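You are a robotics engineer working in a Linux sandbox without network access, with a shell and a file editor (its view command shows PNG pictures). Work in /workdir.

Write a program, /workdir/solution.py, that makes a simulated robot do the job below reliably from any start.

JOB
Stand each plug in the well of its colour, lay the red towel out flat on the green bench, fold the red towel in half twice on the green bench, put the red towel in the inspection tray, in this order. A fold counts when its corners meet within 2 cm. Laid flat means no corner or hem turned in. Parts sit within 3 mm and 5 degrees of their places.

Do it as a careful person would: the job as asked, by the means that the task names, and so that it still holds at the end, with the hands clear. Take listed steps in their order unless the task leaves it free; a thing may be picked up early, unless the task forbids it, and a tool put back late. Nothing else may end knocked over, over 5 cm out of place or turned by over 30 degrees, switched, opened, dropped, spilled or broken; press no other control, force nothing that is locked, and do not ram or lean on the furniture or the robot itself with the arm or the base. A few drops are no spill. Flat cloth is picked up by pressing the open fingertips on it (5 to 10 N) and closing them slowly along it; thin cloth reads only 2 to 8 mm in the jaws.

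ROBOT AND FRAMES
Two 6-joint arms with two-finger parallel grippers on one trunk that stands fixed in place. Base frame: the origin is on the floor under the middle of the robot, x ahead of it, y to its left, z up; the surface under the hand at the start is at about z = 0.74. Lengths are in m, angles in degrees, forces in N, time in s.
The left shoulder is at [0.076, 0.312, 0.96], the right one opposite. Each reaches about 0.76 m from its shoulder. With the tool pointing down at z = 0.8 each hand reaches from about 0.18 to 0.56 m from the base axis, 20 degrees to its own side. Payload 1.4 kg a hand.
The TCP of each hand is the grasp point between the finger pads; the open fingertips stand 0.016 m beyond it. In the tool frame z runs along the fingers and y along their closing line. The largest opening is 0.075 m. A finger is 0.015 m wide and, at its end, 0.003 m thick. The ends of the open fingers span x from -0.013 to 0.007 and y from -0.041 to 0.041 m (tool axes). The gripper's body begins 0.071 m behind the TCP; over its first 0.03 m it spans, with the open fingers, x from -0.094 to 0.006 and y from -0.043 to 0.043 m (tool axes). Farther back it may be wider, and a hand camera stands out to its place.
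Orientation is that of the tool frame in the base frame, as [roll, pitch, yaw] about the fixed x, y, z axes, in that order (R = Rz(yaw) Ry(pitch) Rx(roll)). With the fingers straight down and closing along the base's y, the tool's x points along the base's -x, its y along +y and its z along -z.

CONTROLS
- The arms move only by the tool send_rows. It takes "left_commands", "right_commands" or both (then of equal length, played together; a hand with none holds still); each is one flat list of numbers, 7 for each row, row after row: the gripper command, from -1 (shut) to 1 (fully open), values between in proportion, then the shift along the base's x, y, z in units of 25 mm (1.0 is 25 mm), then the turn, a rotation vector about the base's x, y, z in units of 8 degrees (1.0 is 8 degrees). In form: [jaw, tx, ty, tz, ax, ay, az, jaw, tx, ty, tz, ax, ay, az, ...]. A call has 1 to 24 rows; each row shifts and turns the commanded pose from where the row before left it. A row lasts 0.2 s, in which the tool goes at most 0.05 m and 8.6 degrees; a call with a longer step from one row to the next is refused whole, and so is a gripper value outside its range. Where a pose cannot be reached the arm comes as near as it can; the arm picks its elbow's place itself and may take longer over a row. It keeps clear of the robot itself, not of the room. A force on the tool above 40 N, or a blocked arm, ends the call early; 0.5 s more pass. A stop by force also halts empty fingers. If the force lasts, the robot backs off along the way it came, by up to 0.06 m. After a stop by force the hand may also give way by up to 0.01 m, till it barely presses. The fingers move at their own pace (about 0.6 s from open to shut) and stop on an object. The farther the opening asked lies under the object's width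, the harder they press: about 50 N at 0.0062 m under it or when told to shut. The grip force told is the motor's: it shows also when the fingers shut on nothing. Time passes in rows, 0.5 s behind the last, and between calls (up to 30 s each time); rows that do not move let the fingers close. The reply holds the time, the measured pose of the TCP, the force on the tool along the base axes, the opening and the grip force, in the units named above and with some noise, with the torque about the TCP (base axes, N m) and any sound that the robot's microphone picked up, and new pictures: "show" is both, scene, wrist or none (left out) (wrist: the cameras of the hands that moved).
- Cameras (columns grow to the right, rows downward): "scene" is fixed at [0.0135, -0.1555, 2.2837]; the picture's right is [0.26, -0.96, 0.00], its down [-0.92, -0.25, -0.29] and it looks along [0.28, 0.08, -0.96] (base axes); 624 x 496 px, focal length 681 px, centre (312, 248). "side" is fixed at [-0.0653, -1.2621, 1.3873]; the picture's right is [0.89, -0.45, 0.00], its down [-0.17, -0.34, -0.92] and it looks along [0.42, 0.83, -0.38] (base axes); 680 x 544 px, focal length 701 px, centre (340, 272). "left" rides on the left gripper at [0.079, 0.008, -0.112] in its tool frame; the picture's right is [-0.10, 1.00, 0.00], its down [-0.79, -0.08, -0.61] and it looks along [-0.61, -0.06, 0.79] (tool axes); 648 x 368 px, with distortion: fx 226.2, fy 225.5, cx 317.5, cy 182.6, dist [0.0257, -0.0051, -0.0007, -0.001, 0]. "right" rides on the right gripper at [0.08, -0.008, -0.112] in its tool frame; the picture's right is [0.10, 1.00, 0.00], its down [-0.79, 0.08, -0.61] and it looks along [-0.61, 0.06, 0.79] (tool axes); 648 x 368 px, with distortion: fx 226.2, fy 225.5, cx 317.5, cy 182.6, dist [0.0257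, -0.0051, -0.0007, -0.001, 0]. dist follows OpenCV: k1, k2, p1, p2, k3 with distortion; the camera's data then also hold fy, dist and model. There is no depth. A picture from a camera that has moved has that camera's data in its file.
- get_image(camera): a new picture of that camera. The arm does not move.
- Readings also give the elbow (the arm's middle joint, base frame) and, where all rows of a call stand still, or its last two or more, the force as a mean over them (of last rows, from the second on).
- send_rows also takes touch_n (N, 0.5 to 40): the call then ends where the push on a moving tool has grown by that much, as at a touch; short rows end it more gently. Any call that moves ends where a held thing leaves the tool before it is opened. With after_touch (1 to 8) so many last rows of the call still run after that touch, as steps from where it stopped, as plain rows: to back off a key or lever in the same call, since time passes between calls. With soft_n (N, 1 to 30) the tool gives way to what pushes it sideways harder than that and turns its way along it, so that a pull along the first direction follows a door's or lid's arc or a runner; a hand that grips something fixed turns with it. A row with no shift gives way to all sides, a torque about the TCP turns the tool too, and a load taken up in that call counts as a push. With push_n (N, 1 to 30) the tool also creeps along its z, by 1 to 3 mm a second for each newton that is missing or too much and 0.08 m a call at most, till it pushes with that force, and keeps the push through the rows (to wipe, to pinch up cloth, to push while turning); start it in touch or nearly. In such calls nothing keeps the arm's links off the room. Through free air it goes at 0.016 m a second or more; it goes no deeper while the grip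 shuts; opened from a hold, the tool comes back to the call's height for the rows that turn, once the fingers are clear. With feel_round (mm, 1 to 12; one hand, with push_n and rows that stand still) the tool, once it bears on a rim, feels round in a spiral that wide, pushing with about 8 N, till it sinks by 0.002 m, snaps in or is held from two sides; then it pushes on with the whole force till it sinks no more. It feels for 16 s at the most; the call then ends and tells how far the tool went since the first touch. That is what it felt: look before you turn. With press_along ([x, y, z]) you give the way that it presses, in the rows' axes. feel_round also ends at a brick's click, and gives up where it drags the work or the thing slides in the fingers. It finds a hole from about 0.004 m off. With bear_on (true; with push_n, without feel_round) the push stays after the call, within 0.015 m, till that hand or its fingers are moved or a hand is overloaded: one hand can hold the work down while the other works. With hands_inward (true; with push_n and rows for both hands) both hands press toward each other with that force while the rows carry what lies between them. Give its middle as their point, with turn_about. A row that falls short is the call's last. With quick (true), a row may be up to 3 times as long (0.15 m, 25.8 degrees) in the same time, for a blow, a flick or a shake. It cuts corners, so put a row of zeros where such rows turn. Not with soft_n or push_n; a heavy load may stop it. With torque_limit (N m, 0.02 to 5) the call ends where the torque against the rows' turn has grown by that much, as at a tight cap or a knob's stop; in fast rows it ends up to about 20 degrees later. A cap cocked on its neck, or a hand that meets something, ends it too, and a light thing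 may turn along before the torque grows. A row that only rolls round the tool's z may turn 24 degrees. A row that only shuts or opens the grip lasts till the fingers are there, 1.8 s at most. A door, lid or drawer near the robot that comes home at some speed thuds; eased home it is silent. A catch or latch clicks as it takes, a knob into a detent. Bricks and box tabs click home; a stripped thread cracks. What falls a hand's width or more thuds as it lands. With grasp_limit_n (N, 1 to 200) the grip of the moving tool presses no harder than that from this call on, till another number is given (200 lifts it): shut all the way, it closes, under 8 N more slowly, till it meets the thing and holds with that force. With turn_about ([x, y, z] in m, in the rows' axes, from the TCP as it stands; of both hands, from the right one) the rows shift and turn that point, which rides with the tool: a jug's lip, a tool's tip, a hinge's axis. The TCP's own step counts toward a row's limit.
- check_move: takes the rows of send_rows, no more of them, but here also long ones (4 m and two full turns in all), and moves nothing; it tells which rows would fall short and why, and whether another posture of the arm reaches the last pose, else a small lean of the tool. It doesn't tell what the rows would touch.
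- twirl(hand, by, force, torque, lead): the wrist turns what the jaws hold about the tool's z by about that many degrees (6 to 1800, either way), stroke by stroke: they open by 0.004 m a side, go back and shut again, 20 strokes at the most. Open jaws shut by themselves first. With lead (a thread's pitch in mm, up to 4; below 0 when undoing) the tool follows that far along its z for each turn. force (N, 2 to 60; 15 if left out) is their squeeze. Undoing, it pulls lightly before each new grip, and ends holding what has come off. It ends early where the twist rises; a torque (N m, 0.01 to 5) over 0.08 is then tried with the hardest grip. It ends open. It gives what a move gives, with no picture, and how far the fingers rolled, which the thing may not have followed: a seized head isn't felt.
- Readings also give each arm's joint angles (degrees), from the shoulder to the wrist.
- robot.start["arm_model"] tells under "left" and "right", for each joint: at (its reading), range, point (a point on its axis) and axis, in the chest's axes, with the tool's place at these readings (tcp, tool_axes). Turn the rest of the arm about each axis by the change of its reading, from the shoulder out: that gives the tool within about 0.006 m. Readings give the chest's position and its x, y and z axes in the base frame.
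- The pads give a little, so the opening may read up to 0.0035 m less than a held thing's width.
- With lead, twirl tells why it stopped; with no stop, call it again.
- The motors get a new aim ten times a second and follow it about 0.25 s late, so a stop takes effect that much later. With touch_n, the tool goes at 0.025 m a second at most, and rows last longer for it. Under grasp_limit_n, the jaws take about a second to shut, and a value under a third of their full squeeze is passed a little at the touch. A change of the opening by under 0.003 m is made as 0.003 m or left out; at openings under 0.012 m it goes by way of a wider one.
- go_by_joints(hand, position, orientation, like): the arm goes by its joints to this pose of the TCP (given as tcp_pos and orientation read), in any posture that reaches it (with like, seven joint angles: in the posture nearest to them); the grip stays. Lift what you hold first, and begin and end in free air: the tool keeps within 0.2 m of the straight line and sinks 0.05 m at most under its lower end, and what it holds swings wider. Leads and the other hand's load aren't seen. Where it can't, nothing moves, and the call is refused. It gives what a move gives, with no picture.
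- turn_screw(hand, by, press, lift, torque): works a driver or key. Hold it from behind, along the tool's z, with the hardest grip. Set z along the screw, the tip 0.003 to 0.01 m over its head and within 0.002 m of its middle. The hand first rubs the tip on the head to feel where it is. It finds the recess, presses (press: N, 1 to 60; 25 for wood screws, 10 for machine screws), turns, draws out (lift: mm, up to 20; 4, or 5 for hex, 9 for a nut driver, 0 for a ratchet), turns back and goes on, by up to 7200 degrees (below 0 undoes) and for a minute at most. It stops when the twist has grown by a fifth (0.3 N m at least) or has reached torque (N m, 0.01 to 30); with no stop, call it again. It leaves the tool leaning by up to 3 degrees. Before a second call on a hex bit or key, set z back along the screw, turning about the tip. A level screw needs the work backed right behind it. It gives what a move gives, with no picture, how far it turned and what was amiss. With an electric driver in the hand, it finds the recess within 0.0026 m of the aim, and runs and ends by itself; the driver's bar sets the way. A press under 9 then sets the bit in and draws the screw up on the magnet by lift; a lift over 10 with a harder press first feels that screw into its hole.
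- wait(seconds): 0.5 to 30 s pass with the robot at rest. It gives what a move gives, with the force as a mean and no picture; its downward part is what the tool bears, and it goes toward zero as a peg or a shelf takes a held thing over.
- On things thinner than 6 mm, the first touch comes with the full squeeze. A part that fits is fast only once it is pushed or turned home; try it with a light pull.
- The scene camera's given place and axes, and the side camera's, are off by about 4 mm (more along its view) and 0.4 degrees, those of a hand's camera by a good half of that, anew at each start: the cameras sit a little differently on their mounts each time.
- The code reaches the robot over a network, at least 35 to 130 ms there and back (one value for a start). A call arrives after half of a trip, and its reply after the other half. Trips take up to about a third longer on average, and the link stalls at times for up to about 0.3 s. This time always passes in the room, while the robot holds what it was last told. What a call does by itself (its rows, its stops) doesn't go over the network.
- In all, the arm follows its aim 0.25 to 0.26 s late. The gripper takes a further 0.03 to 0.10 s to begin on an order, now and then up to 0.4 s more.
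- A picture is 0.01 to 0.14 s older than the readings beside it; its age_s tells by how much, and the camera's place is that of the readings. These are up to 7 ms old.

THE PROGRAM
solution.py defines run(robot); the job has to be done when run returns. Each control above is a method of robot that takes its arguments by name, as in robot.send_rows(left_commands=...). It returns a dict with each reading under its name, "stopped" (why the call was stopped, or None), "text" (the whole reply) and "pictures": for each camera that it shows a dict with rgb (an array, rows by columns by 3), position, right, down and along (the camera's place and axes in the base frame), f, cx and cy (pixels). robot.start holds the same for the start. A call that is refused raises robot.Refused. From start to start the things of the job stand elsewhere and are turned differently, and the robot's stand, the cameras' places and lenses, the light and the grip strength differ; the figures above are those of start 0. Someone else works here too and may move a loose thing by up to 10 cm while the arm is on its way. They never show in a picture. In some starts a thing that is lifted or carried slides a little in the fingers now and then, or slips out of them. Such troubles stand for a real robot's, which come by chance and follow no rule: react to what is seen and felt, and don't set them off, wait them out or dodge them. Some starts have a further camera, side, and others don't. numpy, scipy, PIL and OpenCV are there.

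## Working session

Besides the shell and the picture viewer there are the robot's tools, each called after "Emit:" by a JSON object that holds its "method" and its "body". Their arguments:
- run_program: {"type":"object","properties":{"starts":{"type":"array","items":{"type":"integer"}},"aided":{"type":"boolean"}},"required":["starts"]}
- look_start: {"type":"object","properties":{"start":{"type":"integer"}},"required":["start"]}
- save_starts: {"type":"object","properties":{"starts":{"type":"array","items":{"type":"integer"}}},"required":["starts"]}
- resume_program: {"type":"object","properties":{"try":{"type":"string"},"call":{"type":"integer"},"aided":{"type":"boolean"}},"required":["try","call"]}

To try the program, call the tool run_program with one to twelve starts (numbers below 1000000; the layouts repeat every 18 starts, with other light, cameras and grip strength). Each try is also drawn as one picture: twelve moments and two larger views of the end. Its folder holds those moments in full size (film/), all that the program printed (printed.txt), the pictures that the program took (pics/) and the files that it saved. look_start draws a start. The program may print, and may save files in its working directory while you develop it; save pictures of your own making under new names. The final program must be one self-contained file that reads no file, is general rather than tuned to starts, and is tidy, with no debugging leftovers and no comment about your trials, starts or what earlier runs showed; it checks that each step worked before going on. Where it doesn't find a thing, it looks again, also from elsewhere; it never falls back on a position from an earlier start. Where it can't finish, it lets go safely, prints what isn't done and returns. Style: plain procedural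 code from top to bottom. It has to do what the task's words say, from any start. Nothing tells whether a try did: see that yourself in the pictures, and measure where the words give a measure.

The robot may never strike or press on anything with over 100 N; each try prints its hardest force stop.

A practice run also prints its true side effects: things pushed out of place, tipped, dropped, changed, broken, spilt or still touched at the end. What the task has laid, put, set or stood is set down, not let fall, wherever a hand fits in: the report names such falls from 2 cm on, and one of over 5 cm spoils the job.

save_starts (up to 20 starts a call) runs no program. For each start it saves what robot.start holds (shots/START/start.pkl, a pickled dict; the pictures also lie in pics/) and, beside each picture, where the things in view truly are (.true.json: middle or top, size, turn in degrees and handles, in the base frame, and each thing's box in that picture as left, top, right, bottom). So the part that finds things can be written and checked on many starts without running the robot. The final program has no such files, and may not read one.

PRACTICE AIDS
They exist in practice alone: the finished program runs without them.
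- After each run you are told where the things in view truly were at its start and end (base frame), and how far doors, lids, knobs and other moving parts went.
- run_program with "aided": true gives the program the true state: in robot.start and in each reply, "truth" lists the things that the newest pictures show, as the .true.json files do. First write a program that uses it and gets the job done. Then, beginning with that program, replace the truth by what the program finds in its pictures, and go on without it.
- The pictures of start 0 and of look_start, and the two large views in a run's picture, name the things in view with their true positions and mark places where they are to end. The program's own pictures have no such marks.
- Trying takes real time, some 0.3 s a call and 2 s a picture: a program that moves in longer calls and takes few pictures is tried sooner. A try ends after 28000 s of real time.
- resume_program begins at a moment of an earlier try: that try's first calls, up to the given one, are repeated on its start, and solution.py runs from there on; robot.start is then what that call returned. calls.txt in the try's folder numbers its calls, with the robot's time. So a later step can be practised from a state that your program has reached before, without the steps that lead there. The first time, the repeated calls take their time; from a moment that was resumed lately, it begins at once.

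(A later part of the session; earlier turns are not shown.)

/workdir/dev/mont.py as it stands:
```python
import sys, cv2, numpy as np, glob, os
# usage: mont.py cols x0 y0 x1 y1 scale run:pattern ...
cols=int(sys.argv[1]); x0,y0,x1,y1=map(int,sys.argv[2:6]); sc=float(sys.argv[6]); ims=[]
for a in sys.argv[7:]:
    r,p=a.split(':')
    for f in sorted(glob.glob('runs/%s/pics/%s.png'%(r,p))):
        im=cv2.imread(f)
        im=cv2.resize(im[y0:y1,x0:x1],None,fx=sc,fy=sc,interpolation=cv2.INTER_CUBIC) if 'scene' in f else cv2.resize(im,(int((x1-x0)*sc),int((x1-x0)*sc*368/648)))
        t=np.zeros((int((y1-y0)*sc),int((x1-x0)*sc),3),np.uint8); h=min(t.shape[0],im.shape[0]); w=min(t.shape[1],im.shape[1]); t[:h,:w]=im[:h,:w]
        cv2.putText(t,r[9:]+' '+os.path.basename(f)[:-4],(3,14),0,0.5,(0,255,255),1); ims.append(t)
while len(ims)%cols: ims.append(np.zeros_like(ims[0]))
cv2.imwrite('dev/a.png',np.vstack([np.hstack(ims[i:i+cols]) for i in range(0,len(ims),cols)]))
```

Emit:
{"method": "run_program", "body": {"starts": [91,100,102,103,104,105,106,107,108,109,110,111], "aided": false}}

```text
start 91: the program ran to its end; ended at 1563 s after 856 calls; force stops 0; side effects: none; picture: runs/122_start91/film.png
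truly, at the start (base frame, m): white setting plug middle [0.23, 0.391, 0.768], turned 150.0 degrees; yellow setting plug middle [0.641, 0.278, 0.768], turned -84.0 degrees; orange setting plug middle [0.283, 0.259, 0.768], turned 3.0 degrees; green setting plug middle [0.556, 0.181, 0.768], turned 161.0 degrees; blue setting plug middle [0.724, 0.249, 0.768], turned 118.0 degrees; black setting plug middle [0.336, 0.363, 0.768], turned 127.0 degrees; red towel middle [0.327, 0.046, 0.756], its own corners [[0.357, 0.03, 0.741], [0.42, -0.052, 0.756], [0.258, 0.083, 0.741], [0.241, 0.174, 0.741]], 27% lying open; green bench top [0.548, -0.03, 0.74], turned -90.0 degrees; inspection tray top [0.447, -0.32, 0.744], turned -90.0 degrees; inspection tray middle [0.408, -0.32, 0.752], turned -90.0 degrees
truly, at the end (base frame, m): white setting plug middle [0.294, -0.218, 0.776], turned -2.0 degrees; yellow setting plug middle [0.294, -0.258, 0.776], turned -91.0 degrees; orange setting plug middle [0.294, -0.298, 0.776], turned -179.0 degrees; green setting plug middle [0.294, -0.338, 0.776], turned 44.0 degrees; blue setting plug middle [0.294, -0.378, 0.776], turned 90.0 degrees; black setting plug middle [0.294, -0.418, 0.776], turned -16.0 degrees; red towel middle [0.408, 0.012, 0.747], its own corners [[0.519, -0.071, 0.743], [0.536, -0.063, 0.741], [0.266, -0.065, 0.744], [0.272, -0.031, 0.743]], 36% lying open; green bench top [0.548, -0.03, 0.74], turned -90.0 degrees; inspection tray top [0.447, -0.32, 0.744], turned -90.0 degrees; inspection tray middle [0.408, -0.32, 0.752], turned -90.0 degrees
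Starting again with the white plug: it slipped out of the left hand
The towel is not as it should be; starting again from flat.
Stopped: the towel did not come to lie flat in time
Not done: the towel folded in the tray

start 100: the program ran to its end; ended at 1442 s after 803 calls; force stops 0; side effects: none; picture: runs/122_start100/film.png
truly, at the start (base frame, m): white setting plug middle [0.574, 0.347, 0.768], turned -68.0 degrees; yellow setting plug middle [0.419, 0.424, 0.768], turned 82.0 degrees; orange setting plug middle [0.477, 0.212, 0.768], turned 174.0 degrees; green setting plug middle [0.651, 0.379, 0.768], turned 84.0 degrees; blue setting plug middle [0.293, 0.341, 0.768], turned -39.0 degrees; black setting plug middle [0.426, 0.375, 0.768], turned -24.0 degrees; red towel middle [0.476, 0.158, 0.761], its own corners [[0.506, 0.166, 0.741], [0.58, 0.09, 0.756], [0.402, 0.168, 0.741], [0.382, 0.271, 0.742]], 24% lying open; green bench top [0.598, 0.02, 0.74], turned -90.0 degrees; inspection tray top [0.497, -0.27, 0.744], turned -90.0 degrees; inspection tray middle [0.458, -0.27, 0.752], turned -90.0 degrees
truly, at the end (base frame, m): white setting plug middle [0.344, -0.168, 0.776], turned -120.0 degrees; yellow setting plug middle [0.344, -0.208, 0.776], turned 15.0 degrees; orange setting plug middle [0.344, -0.248, 0.776], turned -16.0 degrees; green setting plug middle [0.344, -0.288, 0.776], turned -74.0 degrees; blue setting plug middle [0.344, -0.328, 0.776], turned 179.0 degrees; black setting plug middle [0.344, -0.368, 0.776], turned -134.0 degrees; red towel middle [0.401, -0.012, 0.744], its own corners [[0.465, -0.11, 0.748], [0.47, -0.071, 0.741], [0.499, -0.079, 0.751], [0.476, -0.102, 0.741]],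 28% lying open; green bench top [0.598, 0.02, 0.74], turned -90.0 degrees; inspection tray top [0.497, -0.27, 0.744], turned -90.0 degrees; inspection tray middle [0.458, -0.27, 0.752], turned -90.0 degrees
Starting again with the blue plug: it slipped out of the right hand
The towel is not as it should be; starting again from flat.
Stopped: the towel did not come to lie flat in time
Not done: the towel folded in the tray

start 102: the program ran to its end; ended at 1135 s after 616 calls; force stops 0; side effects: none; picture: runs/122_start102/film.png
truly, at the start (base frame, m): white setting plug middle [0.325, 0.283, 0.768], turned 27.0 degrees; yellow setting plug middle [0.533, 0.31, 0.768], turned 163.0 degrees; orange setting plug middle [0.417, 0.279, 0.768], turned 159.0 degrees; green setting plug middle [0.455, 0.207, 0.768], turned -61.0 degrees; blue setting plug middle [0.681, 0.32, 0.768], turned 149.0 degrees; black setting plug middle [0.411, 0.138, 0.768], turned -64.0 degrees; red towel middle [0.436, 0.061, 0.759], its own corners [[0.485, 0.07, 0.741], [0.518, -0.04, 0.757], [0.371, 0.094, 0.741], [0.415, 0.189, 0.777]], 28% lying open; green bench top [0.598, -0.08, 0.74], turned -90.0 degrees; inspection tray top [0.497, -0.37, 0.744], turned -90.0 degrees; inspection tray middle [0.458, -0.37, 0.752], turned -90.0 degrees
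truly, at the end (base frame, m): white setting plug middle [0.344, -0.268, 0.776], turned -76.0 degrees; yellow setting plug middle [0.344, -0.308, 0.776], turned 1.0 degrees; orange setting plug middle [0.344, -0.348, 0.776], turned 46.0 degrees; green setting plug middle [0.344, -0.388, 0.776], turned 149.0 degrees; blue setting plug middle [0.344, -0.428, 0.776], turned 31.0 degrees; black setting plug middle [0.344, -0.468, 0.776], turned 171.0 degrees; red towel middle [0.495, -0.362, 0.748], its own corners [[0.575, -0.278, 0.766], [0.572, -0.274, 0.756], [0.577, -0.274, 0.752], [0.578, -0.278, 0.745]], 26% lying open; green bench top [0.598, -0.08, 0.74], turned -90.0 degrees; inspection tray top [0.497, -0.37, 0.744], turned -90.0 degrees; inspection tray middle [0.458, -0.37, 0.752], turned -90.0 degrees
The job is done.

start 103: the program ran to its end; ended at 1504 s after 796 calls; force stops 0; side effects: none; picture: runs/122_start103/film.png
truly, at the start (base frame, m): white setting plug middle [0.705, 0.332, 0.768], turned -172.0 degrees; yellow setting plug middle [0.365, 0.21, 0.768], turned 100.0 degrees; orange setting plug middle [0.442, 0.265, 0.768], turned 32.0 degrees; green setting plug middle [0.302, 0.299, 0.768], turned -173.0 degrees; blue setting plug middle [0.515, 0.287, 0.768], turned 118.0 degrees; black setting plug middle [0.45, 0.348, 0.768], turned 36.0 degrees; red towel middle [0.35, 0.074, 0.758], its own corners [[0.375, 0.084, 0.741], [0.457, 0.004, 0.758], [0.271, 0.073, 0.741], [0.223, 0.165, 0.741]], 25% lying open; green bench top [0.548, -0.03, 0.74], turned -90.0 degrees; inspection tray top [0.447, -0.32, 0.744], turned -90.0 degrees; inspection tray middle [0.408, -0.32, 0.752], turned -90.0 degrees
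truly, at the end (base frame, m): white setting plug middle [0.294, -0.219, 0.776], turned 179.0 degrees; yellow setting plug middle [0.294, -0.259, 0.776], turned 47.0 degrees; orange setting plug middle [0.294, -0.298, 0.776], turned -15.0 degrees; green setting plug middle [0.294, -0.339, 0.776], turned 45.0 degrees; blue setting plug middle [0.294, -0.379, 0.776], turned -60.0 degrees; black setting plug middle [0.294, -0.419, 0.776], turned -91.0 degrees; red towel middle [0.401, 0.026, 0.747], its own corners [[0.283, -0.061, 0.75], [0.272, -0.035, 0.75], [0.54, -0.044, 0.741], [0.541, -0.037, 0.742]], 35% lying open; green bench top [0.548, -0.03, 0.74], turned -90.0 degrees; inspection tray top [0.447, -0.32, 0.744], turned -90.0 degrees; inspection tray middle [0.408, -0.32, 0.752], turned -90.0 degrees
Starting again with the towel: it slipped out of the left hand
The towel is not as it should be; starting again from flat.
Starting again with the towel: it slipped out of the right hand
The towel is not as it should be; starting again from flat.
Stopped: the towel did not come to lie flat in time
Not done: the towel folded in the tray

start 104: the program ran to its end; ended at 1237 s after 711 calls; force stops 0; side effects: none; picture: runs/122_start104/film.png
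truly, at the start (base frame, m): white setting plug middle [0.573, 0.45, 0.768], turned -61.0 degrees; yellow setting plug middle [0.393, 0.391, 0.768], turned 35.0 degrees; orange setting plug middle [0.748, 0.447, 0.768], turned -49.0 degrees; green setting plug middle [0.485, 0.511, 0.768], turned 53.0 degrees; blue setting plug middle [0.414, 0.507, 0.768], turned -133.0 degrees; black setting plug middle [0.387, 0.579, 0.768], turned -151.0 degrees; red towel middle [0.317, 0.253, 0.76], its own corners [[0.342, 0.247, 0.741], [0.431, 0.2, 0.761], [0.242, 0.265, 0.741], [0.265, 0.336, 0.741]], 23% lying open; green bench top [0.548, 0.17, 0.74], turned -90.0 degrees; inspection tray top [0.447, -0.12, 0.744], turned -90.0 degrees; inspection tray middle [0.408, -0.12, 0.752], turned -90.0 degrees
truly, at the end (base frame, m): white setting plug middle [0.294, -0.018, 0.776], turned 58.0 degrees; yellow setting plug middle [0.294, -0.058, 0.776], turned -41.0 degrees; orange setting plug middle [0.294, -0.098, 0.776], turned -150.0 degrees; green setting plug middle [0.294, -0.138, 0.776], turned 166.0 degrees; blue setting plug middle [0.294, -0.178, 0.776], turned 166.0 degrees; black setting plug middle [0.294, -0.218, 0.776], turned 165.0 degrees; red towel middle [0.437, -0.117, 0.748], its own corners [[0.515, -0.024, 0.757], [0.517, -0.03, 0.76], [0.515, -0.03, 0.749], [0.512, -0.025, 0.749]], 26% lying open; green bench top [0.548, 0.17, 0.74], turned -90.0 degrees; inspection tray top [0.447, -0.12, 0.744], turned -90.0 degrees; inspection tray middle [0.408, -0.12, 0.752], turned -90.0 degrees
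The towel is not as it should be; starting again from flat.
The job is done.

start 105: the program ran to its end; ended at 12 s after 10 calls; force stops 0; side effects: none; picture: runs/122_start105/film.png
truly, at the start (base frame, m): white setting plug middle [0.61, -0.308, 0.768], turned 146.0 degrees; yellow setting plug middle [0.744, -0.255, 0.768], turned 78.0 degrees; orange setting plug middle [0.508, -0.019, 0.768], turned 116.0 degrees; green setting plug middle [0.542, -0.05, 0.768], turned 147.0 degrees; blue setting plug middle [0.547, -0.313, 0.768], turned 140.0 degrees; black setting plug middle [0.58, -0.095, 0.768], turned -126.0 degrees; red towel middle [0.349, -0.272, 0.759], its own corners [[0.363, -0.287, 0.741], [0.373, -0.394, 0.758], [0.31, -0.212, 0.741], [0.321, -0.131, 0.741]], 24% lying open; green bench top [0.437, -0.48, 0.74], turned -135.0 degrees; inspection tray top [0.16, -0.613, 0.744], turned -135.0 degrees; inspection tray middle [0.133, -0.586, 0.752], turned -135.0 degrees; inspection leaflet middle [0.668, -0.57, 0.873], turned -141.0 degrees
truly, at the end (base frame, m): white setting plug middle [0.61, -0.308, 0.768], turned 146.0 degrees; yellow setting plug middle [0.744, -0.255, 0.768], turned 78.0 degrees; orange setting plug middle [0.508, -0.019, 0.768], turned 116.0 degrees; green setting plug middle [0.542, -0.05, 0.768], turned 147.0 degrees; blue setting plug middle [0.547, -0.313, 0.768], turned 140.0 degrees; black setting plug middle [0.58, -0.095, 0.768], turned -126.0 degrees; red towel middle [0.349, -0.272, 0.759], its own corners [[0.363, -0.287, 0.741], [0.373, -0.394, 0.758], [0.31, -0.212, 0.741], [0.321, -0.131, 0.741]], 24% lying open; green bench top [0.437, -0.48, 0.74], turned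 -135.0 degrees; inspection tray top [0.16, -0.613, 0.744], turned -135.0 degrees; inspection tray middle [0.133, -0.586, 0.752], turned -135.0 degrees
Stopped: the tray was not found
Not done: the white plug in its well; the yellow plug in its well; the orange plug in its well; the green plug in its well; the blue plug in its well; the black plug in its well; the towel folded in the tray

start 106: the program ran to its end; ended at 1003 s after 575 calls; force stops 0; side effects: none; picture: runs/122_start106/film.png
truly, at the start (base frame, m): white setting plug middle [0.443, 0.177, 0.768], turned -118.0 degrees; yellow setting plug middle [0.634, 0.343, 0.768], turned -143.0 degrees; orange setting plug middle [0.294, 0.206, 0.768], turned -150.0 degrees; green setting plug middle [0.492, 0.247, 0.768], turned -11.0 degrees; blue setting plug middle [0.591, 0.116, 0.768], turned -19.0 degrees; black setting plug middle [0.396, 0.15, 0.768], turned -9.0 degrees; red towel middle [0.476, 0.046, 0.761], its own corners [[0.495, 0.046, 0.741], [0.564, -0.037, 0.762], [0.404, 0.075, 0.741], [0.416, 0.166, 0.763]], 19% lying open; green bench top [0.598, -0.08, 0.74], turned -90.0 degrees; inspection tray top [0.497, -0.37, 0.744], turned -90.0 degrees; inspection tray middle [0.458, -0.37, 0.752], turned -90.0 degrees
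truly, at the end (base frame, m): white setting plug middle [0.344, -0.268, 0.776], turned -177.0 degrees; yellow setting plug middle [0.344, -0.308, 0.776], turned 32.0 degrees; orange setting plug middle [0.344, -0.348, 0.776], turned 45.0 degrees; green setting plug middle [0.344, -0.388, 0.776], turned 90.0 degrees; blue setting plug middle [0.344, -0.428, 0.776], turned -60.0 degrees; black setting plug middle [0.344, -0.468, 0.776], turned -91.0 degrees; red towel middle [0.498, -0.361, 0.748], its own corners [[0.585, -0.279, 0.747], [0.583, -0.278, 0.746], [0.587, -0.281, 0.745], [0.588, -0.283, 0.751]], 25% lying open; green bench top [0.598, -0.08, 0.74], turned -90.0 degrees; inspection tray top [0.497, -0.37, 0.744], turned -90.0 degrees; inspection tray middle [0.458, -0.37, 0.752], turned -90.0 degrees
Starting again with the green plug: it slipped out of the right hand
The job is done.

start 107: the program ran to its end; ended at 961 s after 540 calls; force stops 0; side effects: none; picture: runs/122_start107/film.png
truly, at the start (base frame, m): white setting plug middle [0.47, 0.254, 0.768], turned -156.0 degrees; yellow setting plug middle [0.366, 0.202, 0.768], turned -70.0 degrees; orange setting plug middle [0.634, 0.201, 0.768], turned 170.0 degrees; green setting plug middle [0.484, 0.191, 0.768], turned -59.0 degrees; blue setting plug middle [0.682, 0.169, 0.768], turned -165.0 degrees; black setting plug middle [0.388, 0.126, 0.768], turned 45.0 degrees; red towel middle [0.426, -0.046, 0.761], its own corners [[0.448, -0.043, 0.741], [0.511, -0.125, 0.76], [0.376, -0.023, 0.741], [0.352, 0.061, 0.747]], 20% lying open; green bench top [0.648, -0.13, 0.74], turned -90.0 degrees; inspection tray top [0.547, -0.42, 0.744], turned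 -90.0 degrees; inspection tray middle [0.508, -0.42, 0.752], turned -90.0 degrees
truly, at the end (base frame, m): white setting plug middle [0.394, -0.318, 0.776], turned 120.0 degrees; yellow setting plug middle [0.394, -0.358, 0.776], turned 151.0 degrees; orange setting plug middle [0.394, -0.398, 0.776], turned 136.0 degrees; green setting plug middle [0.394, -0.438, 0.776], turned -150.0 degrees; blue setting plug middle [0.394, -0.478, 0.776], turned 30.0 degrees; black setting plug middle [0.394, -0.518, 0.776], turned -30.0 degrees; red towel middle [0.54, -0.411, 0.747], its own corners [[0.613, -0.318, 0.752], [0.617, -0.32, 0.752], [0.619, -0.32, 0.745], [0.615, -0.319, 0.758]], 26% lying open; green bench top [0.648, -0.13, 0.74], turned -90.0 degrees; inspection tray top [0.547, -0.42, 0.744], turned -90.0 degrees; inspection tray middle [0.508, -0.42, 0.752], turned -90.0 degrees
The job is done.

start 108: the program ran to its end; ended at 1003 s after 554 calls; force stops 0; side effects: none; picture: runs/122_start108/film.png
truly, at the start (base frame, m): white setting plug middle [0.318, 0.309, 0.768], turned -30.0 degrees; yellow setting plug middle [0.687, 0.296, 0.768], turned -27.0 degrees; orange setting plug middle [0.59, 0.326, 0.768], turned -151.0 degrees; green setting plug middle [0.267, 0.227, 0.768], turned 3.0 degrees; blue setting plug middle [0.408, 0.246, 0.768], turned -118.0 degrees; black setting plug middle [0.359, 0.365, 0.768], turned 67.0 degrees; red towel middle [0.366, 0.099, 0.758], its own corners [[0.391, 0.105, 0.741], [0.464, 0.021, 0.759], [0.309, 0.124, 0.751], [0.295, 0.215, 0.741]], 23% lying open; green bench top [0.548, -0.03, 0.74], turned -90.0 degrees; inspection tray top [0.447, -0.32, 0.744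], turned -90.0 degrees; inspection tray middle [0.408, -0.32, 0.752], turned -90.0 degrees
truly, at the end (base frame, m): white setting plug middle [0.294, -0.218, 0.776], turned -135.0 degrees; yellow setting plug middle [0.294, -0.258, 0.776], turned -118.0 degrees; orange setting plug middle [0.294, -0.298, 0.776], turned 150.0 degrees; green setting plug middle [0.294, -0.338, 0.776], turned -13.0 degrees; blue setting plug middle [0.294, -0.378, 0.776], turned 137.0 degrees; black setting plug middle [0.294, -0.418, 0.776], turned -94.0 degrees; red towel middle [0.454, -0.318, 0.747], its own corners [[0.536, -0.231, 0.749], [0.542, -0.235, 0.75], [0.545, -0.238, 0.745], [0.537, -0.236, 0.75]], 26% lying open; green bench top [0.548, -0.03, 0.74], turned -90.0 degrees; inspection tray top [0.447, -0.32, 0.744], turned -90.0 degrees; inspection tray middle [0.408, -0.32, 0.752], turned -90.0 degrees
The job is done.

start 109: the program ran to its end; ended at 1188 s after 630 calls; force stops 0; side effects: none; picture: runs/122_start109/film.png
truly, at the start (base frame, m): white setting plug middle [0.23, 0.391, 0.768], turned 150.0 degrees; yellow setting plug middle [0.641, 0.278, 0.768], turned -84.0 degrees; orange setting plug middle [0.283, 0.259, 0.768], turned 3.0 degrees; green setting plug middle [0.556, 0.181, 0.768], turned 161.0 degrees; blue setting plug middle [0.724, 0.249, 0.768], turned 118.0 degrees; black setting plug middle [0.336, 0.363, 0.768], turned 127.0 degrees; red towel middle [0.327, 0.046, 0.756], its own corners [[0.357, 0.03, 0.741], [0.42, -0.052, 0.756], [0.258, 0.083, 0.741], [0.241, 0.174, 0.741]], 27% lying open; green bench top [0.548, -0.03, 0.74], turned -90.0 degrees; inspection tray top [0.447, -0.32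, 0.744], turned -90.0 degrees; inspection tray middle [0.408, -0.32, 0.752], turned -90.0 degrees
truly, at the end (base frame, m): white setting plug middle [0.294, -0.218, 0.776], turned 105.0 degrees; yellow setting plug middle [0.294, -0.258, 0.776], turned -53.0 degrees; orange setting plug middle [0.294, -0.298, 0.776], turned -103.0 degrees; green setting plug middle [0.294, -0.338, 0.776], turned 29.0 degrees; blue setting plug middle [0.294, -0.378, 0.776], turned -30.0 degrees; black setting plug middle [0.294, -0.418, 0.776], turned -30.0 degrees; red towel middle [0.456, -0.319, 0.747], its own corners [[0.547, -0.244, 0.756], [0.545, -0.239, 0.753], [0.543, -0.235, 0.752], [0.543, -0.238, 0.745]], 26% lying open; green bench top [0.548, -0.03, 0.74], turned -90.0 degrees; inspection tray top [0.447, -0.32, 0.744], turned -90.0 degrees; inspection tray middle [0.408, -0.32, 0.752], turned -90.0 degrees
Starting again with the towel: the right hand cannot get to the towel
The job is done.

start 110: the program ran to its end; ended at 880 s after 512 calls; force stops 0; side effects: none; picture: runs/122_start110/film.png
truly, at the start (base frame, m): white setting plug middle [0.621, 0.112, 0.768], turned 6.0 degrees; yellow setting plug middle [0.265, 0.163, 0.768], turned -144.0 degrees; orange setting plug middle [0.527, 0.217, 0.768], turned 103.0 degrees; green setting plug middle [0.441, 0.154, 0.768], turned -73.0 degrees; blue setting plug middle [0.661, 0.29, 0.768], turned -126.0 degrees; black setting plug middle [0.409, 0.214, 0.768], turned -71.0 degrees; red towel middle [0.349, 0.006, 0.758], its own corners [[0.382, 0.002, 0.741], [0.411, -0.108, 0.752], [0.309, 0.059, 0.741], [0.335, 0.137, 0.741]], 24% lying open; green bench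 top [0.548, -0.13, 0.74], turned -90.0 degrees; inspection tray top [0.447, -0.42, 0.744], turned -90.0 degrees; inspection tray middle [0.408, -0.42, 0.752], turned -90.0 degrees; inspection leaflet middle [0.704, -0.142, 0.873], turned -92.0 degrees
truly, at the end (base frame, m): white setting plug middle [0.294, -0.318, 0.776], turned 6.0 degrees; yellow setting plug middle [0.294, -0.358, 0.776], turned 96.0 degrees; orange setting plug middle [0.294, -0.398, 0.776], turned -45.0 degrees; green setting plug middle [0.294, -0.438, 0.776], turned 135.0 degrees; blue setting plug middle [0.294, -0.478, 0.776], turned 60.0 degrees; black setting plug middle [0.294, -0.518, 0.776], turned 134.0 degrees; red towel middle [0.447, -0.417, 0.747], its own corners [[0.527, -0.328, 0.751], [0.53, -0.33, 0.745], [0.53, -0.334, 0.758], [0.526, -0.33, 0.755]], 26% lying open; green bench top [0.548, -0.13, 0.74], turned -90.0 degrees; inspection tray top [0.447, -0.42, 0.744], turned -90.0 degrees; inspection tray middle [0.408, -0.42, 0.752], turned -90.0 degrees
The job is done.

start 111: the program ran to its end; ended at 1458 s after 714 calls; force stops 0; side effects: none; picture: runs/122_start111/film.png
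truly, at the start (base frame, m): white setting plug middle [0.521, 0.341, 0.768], turned -173.0 degrees; yellow setting plug middle [0.506, 0.204, 0.768], turned 120.0 degrees; orange setting plug middle [0.663, 0.331, 0.768], turned -129.0 degrees; green setting plug middle [0.578, 0.323, 0.768], turned 19.0 degrees; blue setting plug middle [0.259, 0.362, 0.768], turned -56.0 degrees; black setting plug middle [0.38, 0.373, 0.768], turned 158.0 degrees; red towel middle [0.358, 0.045, 0.76], its own corners [[0.38, 0.032, 0.741], [0.414, -0.066, 0.759], [0.32, 0.092, 0.754], [0.316, 0.182, 0.748]], 19% lying open; green bench top [0.548, -0.03, 0.74], turned -90.0 degrees; inspection tray top [0.447, -0.32, 0.744], turned -90.0 degrees; inspection tray middle [0.408, -0.32, 0.752], turned -90.0 degrees; inspection leaflet middle [0.699, 0.008, 0.873], turned -88.0 degrees
truly, at the end (base frame, m): white setting plug middle [0.294, -0.218, 0.776], turned 75.0 degrees; yellow setting plug middle [0.294, -0.258, 0.776], turned -43.0 degrees; orange setting plug middle [0.294, -0.298, 0.776], turned -150.0 degrees; green setting plug middle [0.294, -0.338, 0.776], turned -42.0 degrees; blue setting plug middle [0.294, -0.378, 0.776], turned 121.0 degrees; black setting plug middle [0.294, -0.418, 0.776], turned -43.0 degrees; red towel middle [0.341, 0.019, 0.744], its own corners [[0.269, 0.131, 0.756], [0.46, 0.187, 0.741], [0.522, -0.14, 0.741], [0.254, -0.15, 0.743]], 76% lying open; green bench top [0.548, -0.03, 0.74], turned -90.0 degrees; inspection tray top [0.447, -0.32, 0.744], turned -90.0 degrees; inspection tray middle [0.408, -0.32, 0.752], turned -90.0 degrees
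The towel is not as it should be; starting again from flat.
The towel is not as it should be; starting again from flat.
Stopped: the towel did not come to lie flat in time
Not done: the towel folded in the tray
```

```bash
cd /workdir; cp solution.py dev/solution_122.py; cp -r src dev/src_122; python3 - <<'E'
import numpy as np, itertools
C={102:[[0.575,-0.278,0.766],[0.572,-0.274,0.756],[0.577,-0.274,0.752],[0.578,-0.278,0.745]],104:[[0.515,-0.024,0.757],[0.517,-0.03,0.76],[0.515,-0.03,0.749],[0.512,-0.025,0.749]],106:[[0.585,-0.279,0.747],[0.583,-0.278,0.746],[0.587,-0.281,0.745],[0.588,-0.283,0.751]],107:[[0.613,-0.318,0.752],[0.617,-0.32,0.752],[0.619,-0.32,0.745],[0.615,-0.319,0.758]],108:[[0.536,-0.231,0.749],[0.542,-0.235,0.75],[0.545,-0.238,0.745],[0.537,-0.236,0.75]],109:[[0.547,-0.244,0.756],[0.545,-0.239,0.753],[0.543,-0.235,0.752],[0.543,-0.238,0.745]],110:[[0.527,-0.328,0.751],[0.53,-0.33,0.745],[0.53,-0.334,0.758],[0.526,-0.33,0.755]]}
for s,c in C.items():
    c=np.array(c); print(s, round(1000*max(np.linalg.norm(a-b) for a,b in itertools.combinations(c,2)),1), round(1000*max(np.linalg.norm((a-b)[:2]) for a,b in itertools.combinations(c,2)),1))
E
python3 dev/mont.py 3 0 0 624 496 0.7 '122_start105:*_scene'
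```

```text
102 21.2 7.2
104 13.1 7.1
106 8.7 7.1
107 13.6 6.3
108 12.1 11.4
109 13.2 9.8
110 13.6 6.7
```

View /workdir/dev/a.png

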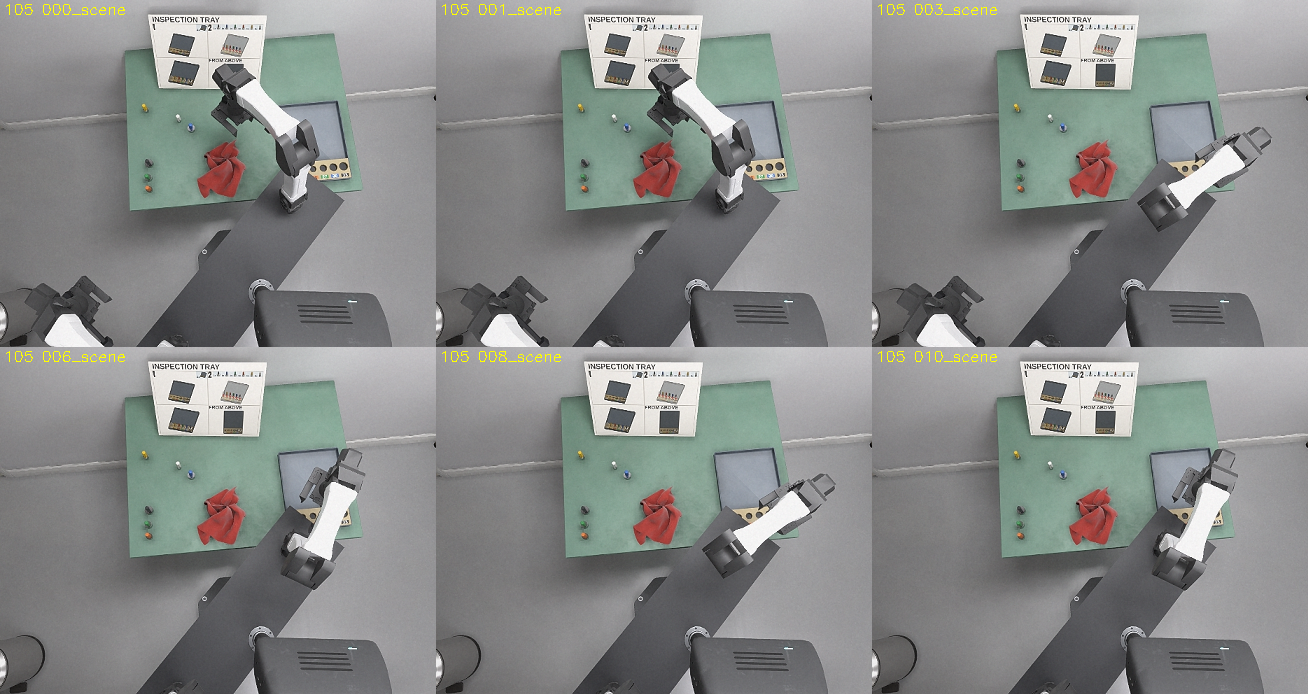

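```bash
cd /workdir && grep -n "PATIENCE" src/*.py && sed -i -E 's/^(PATIENCE *= *)1400/\16000/' src/00_head.py && dev/build.sh final && python3 dev/u6.py; echo ---; diff solution.py dev/solution_122.py; echo ---; python3 -c "import ast;ast.parse(open('solution.py').read());import solution;print('import ok',solution.PATIENCE)"; grep -nE "open\(|truth|imwrite|pickle|np\.save|np\.load" solution.py | head; wc -l solution.py
```

```text
src/00_head.py:18:PATIENCE = 1400
src/62_plug_moves.py:7:    return itertools.takewhile(lambda _: job.reply["clock"] < PATIENCE, range(most))
2657 solution.py
undefined set()
unused []
---
18c18
< PATIENCE = 6000
---
> PATIENCE = 1400
---
import ok 6000
2657 solution.py
```

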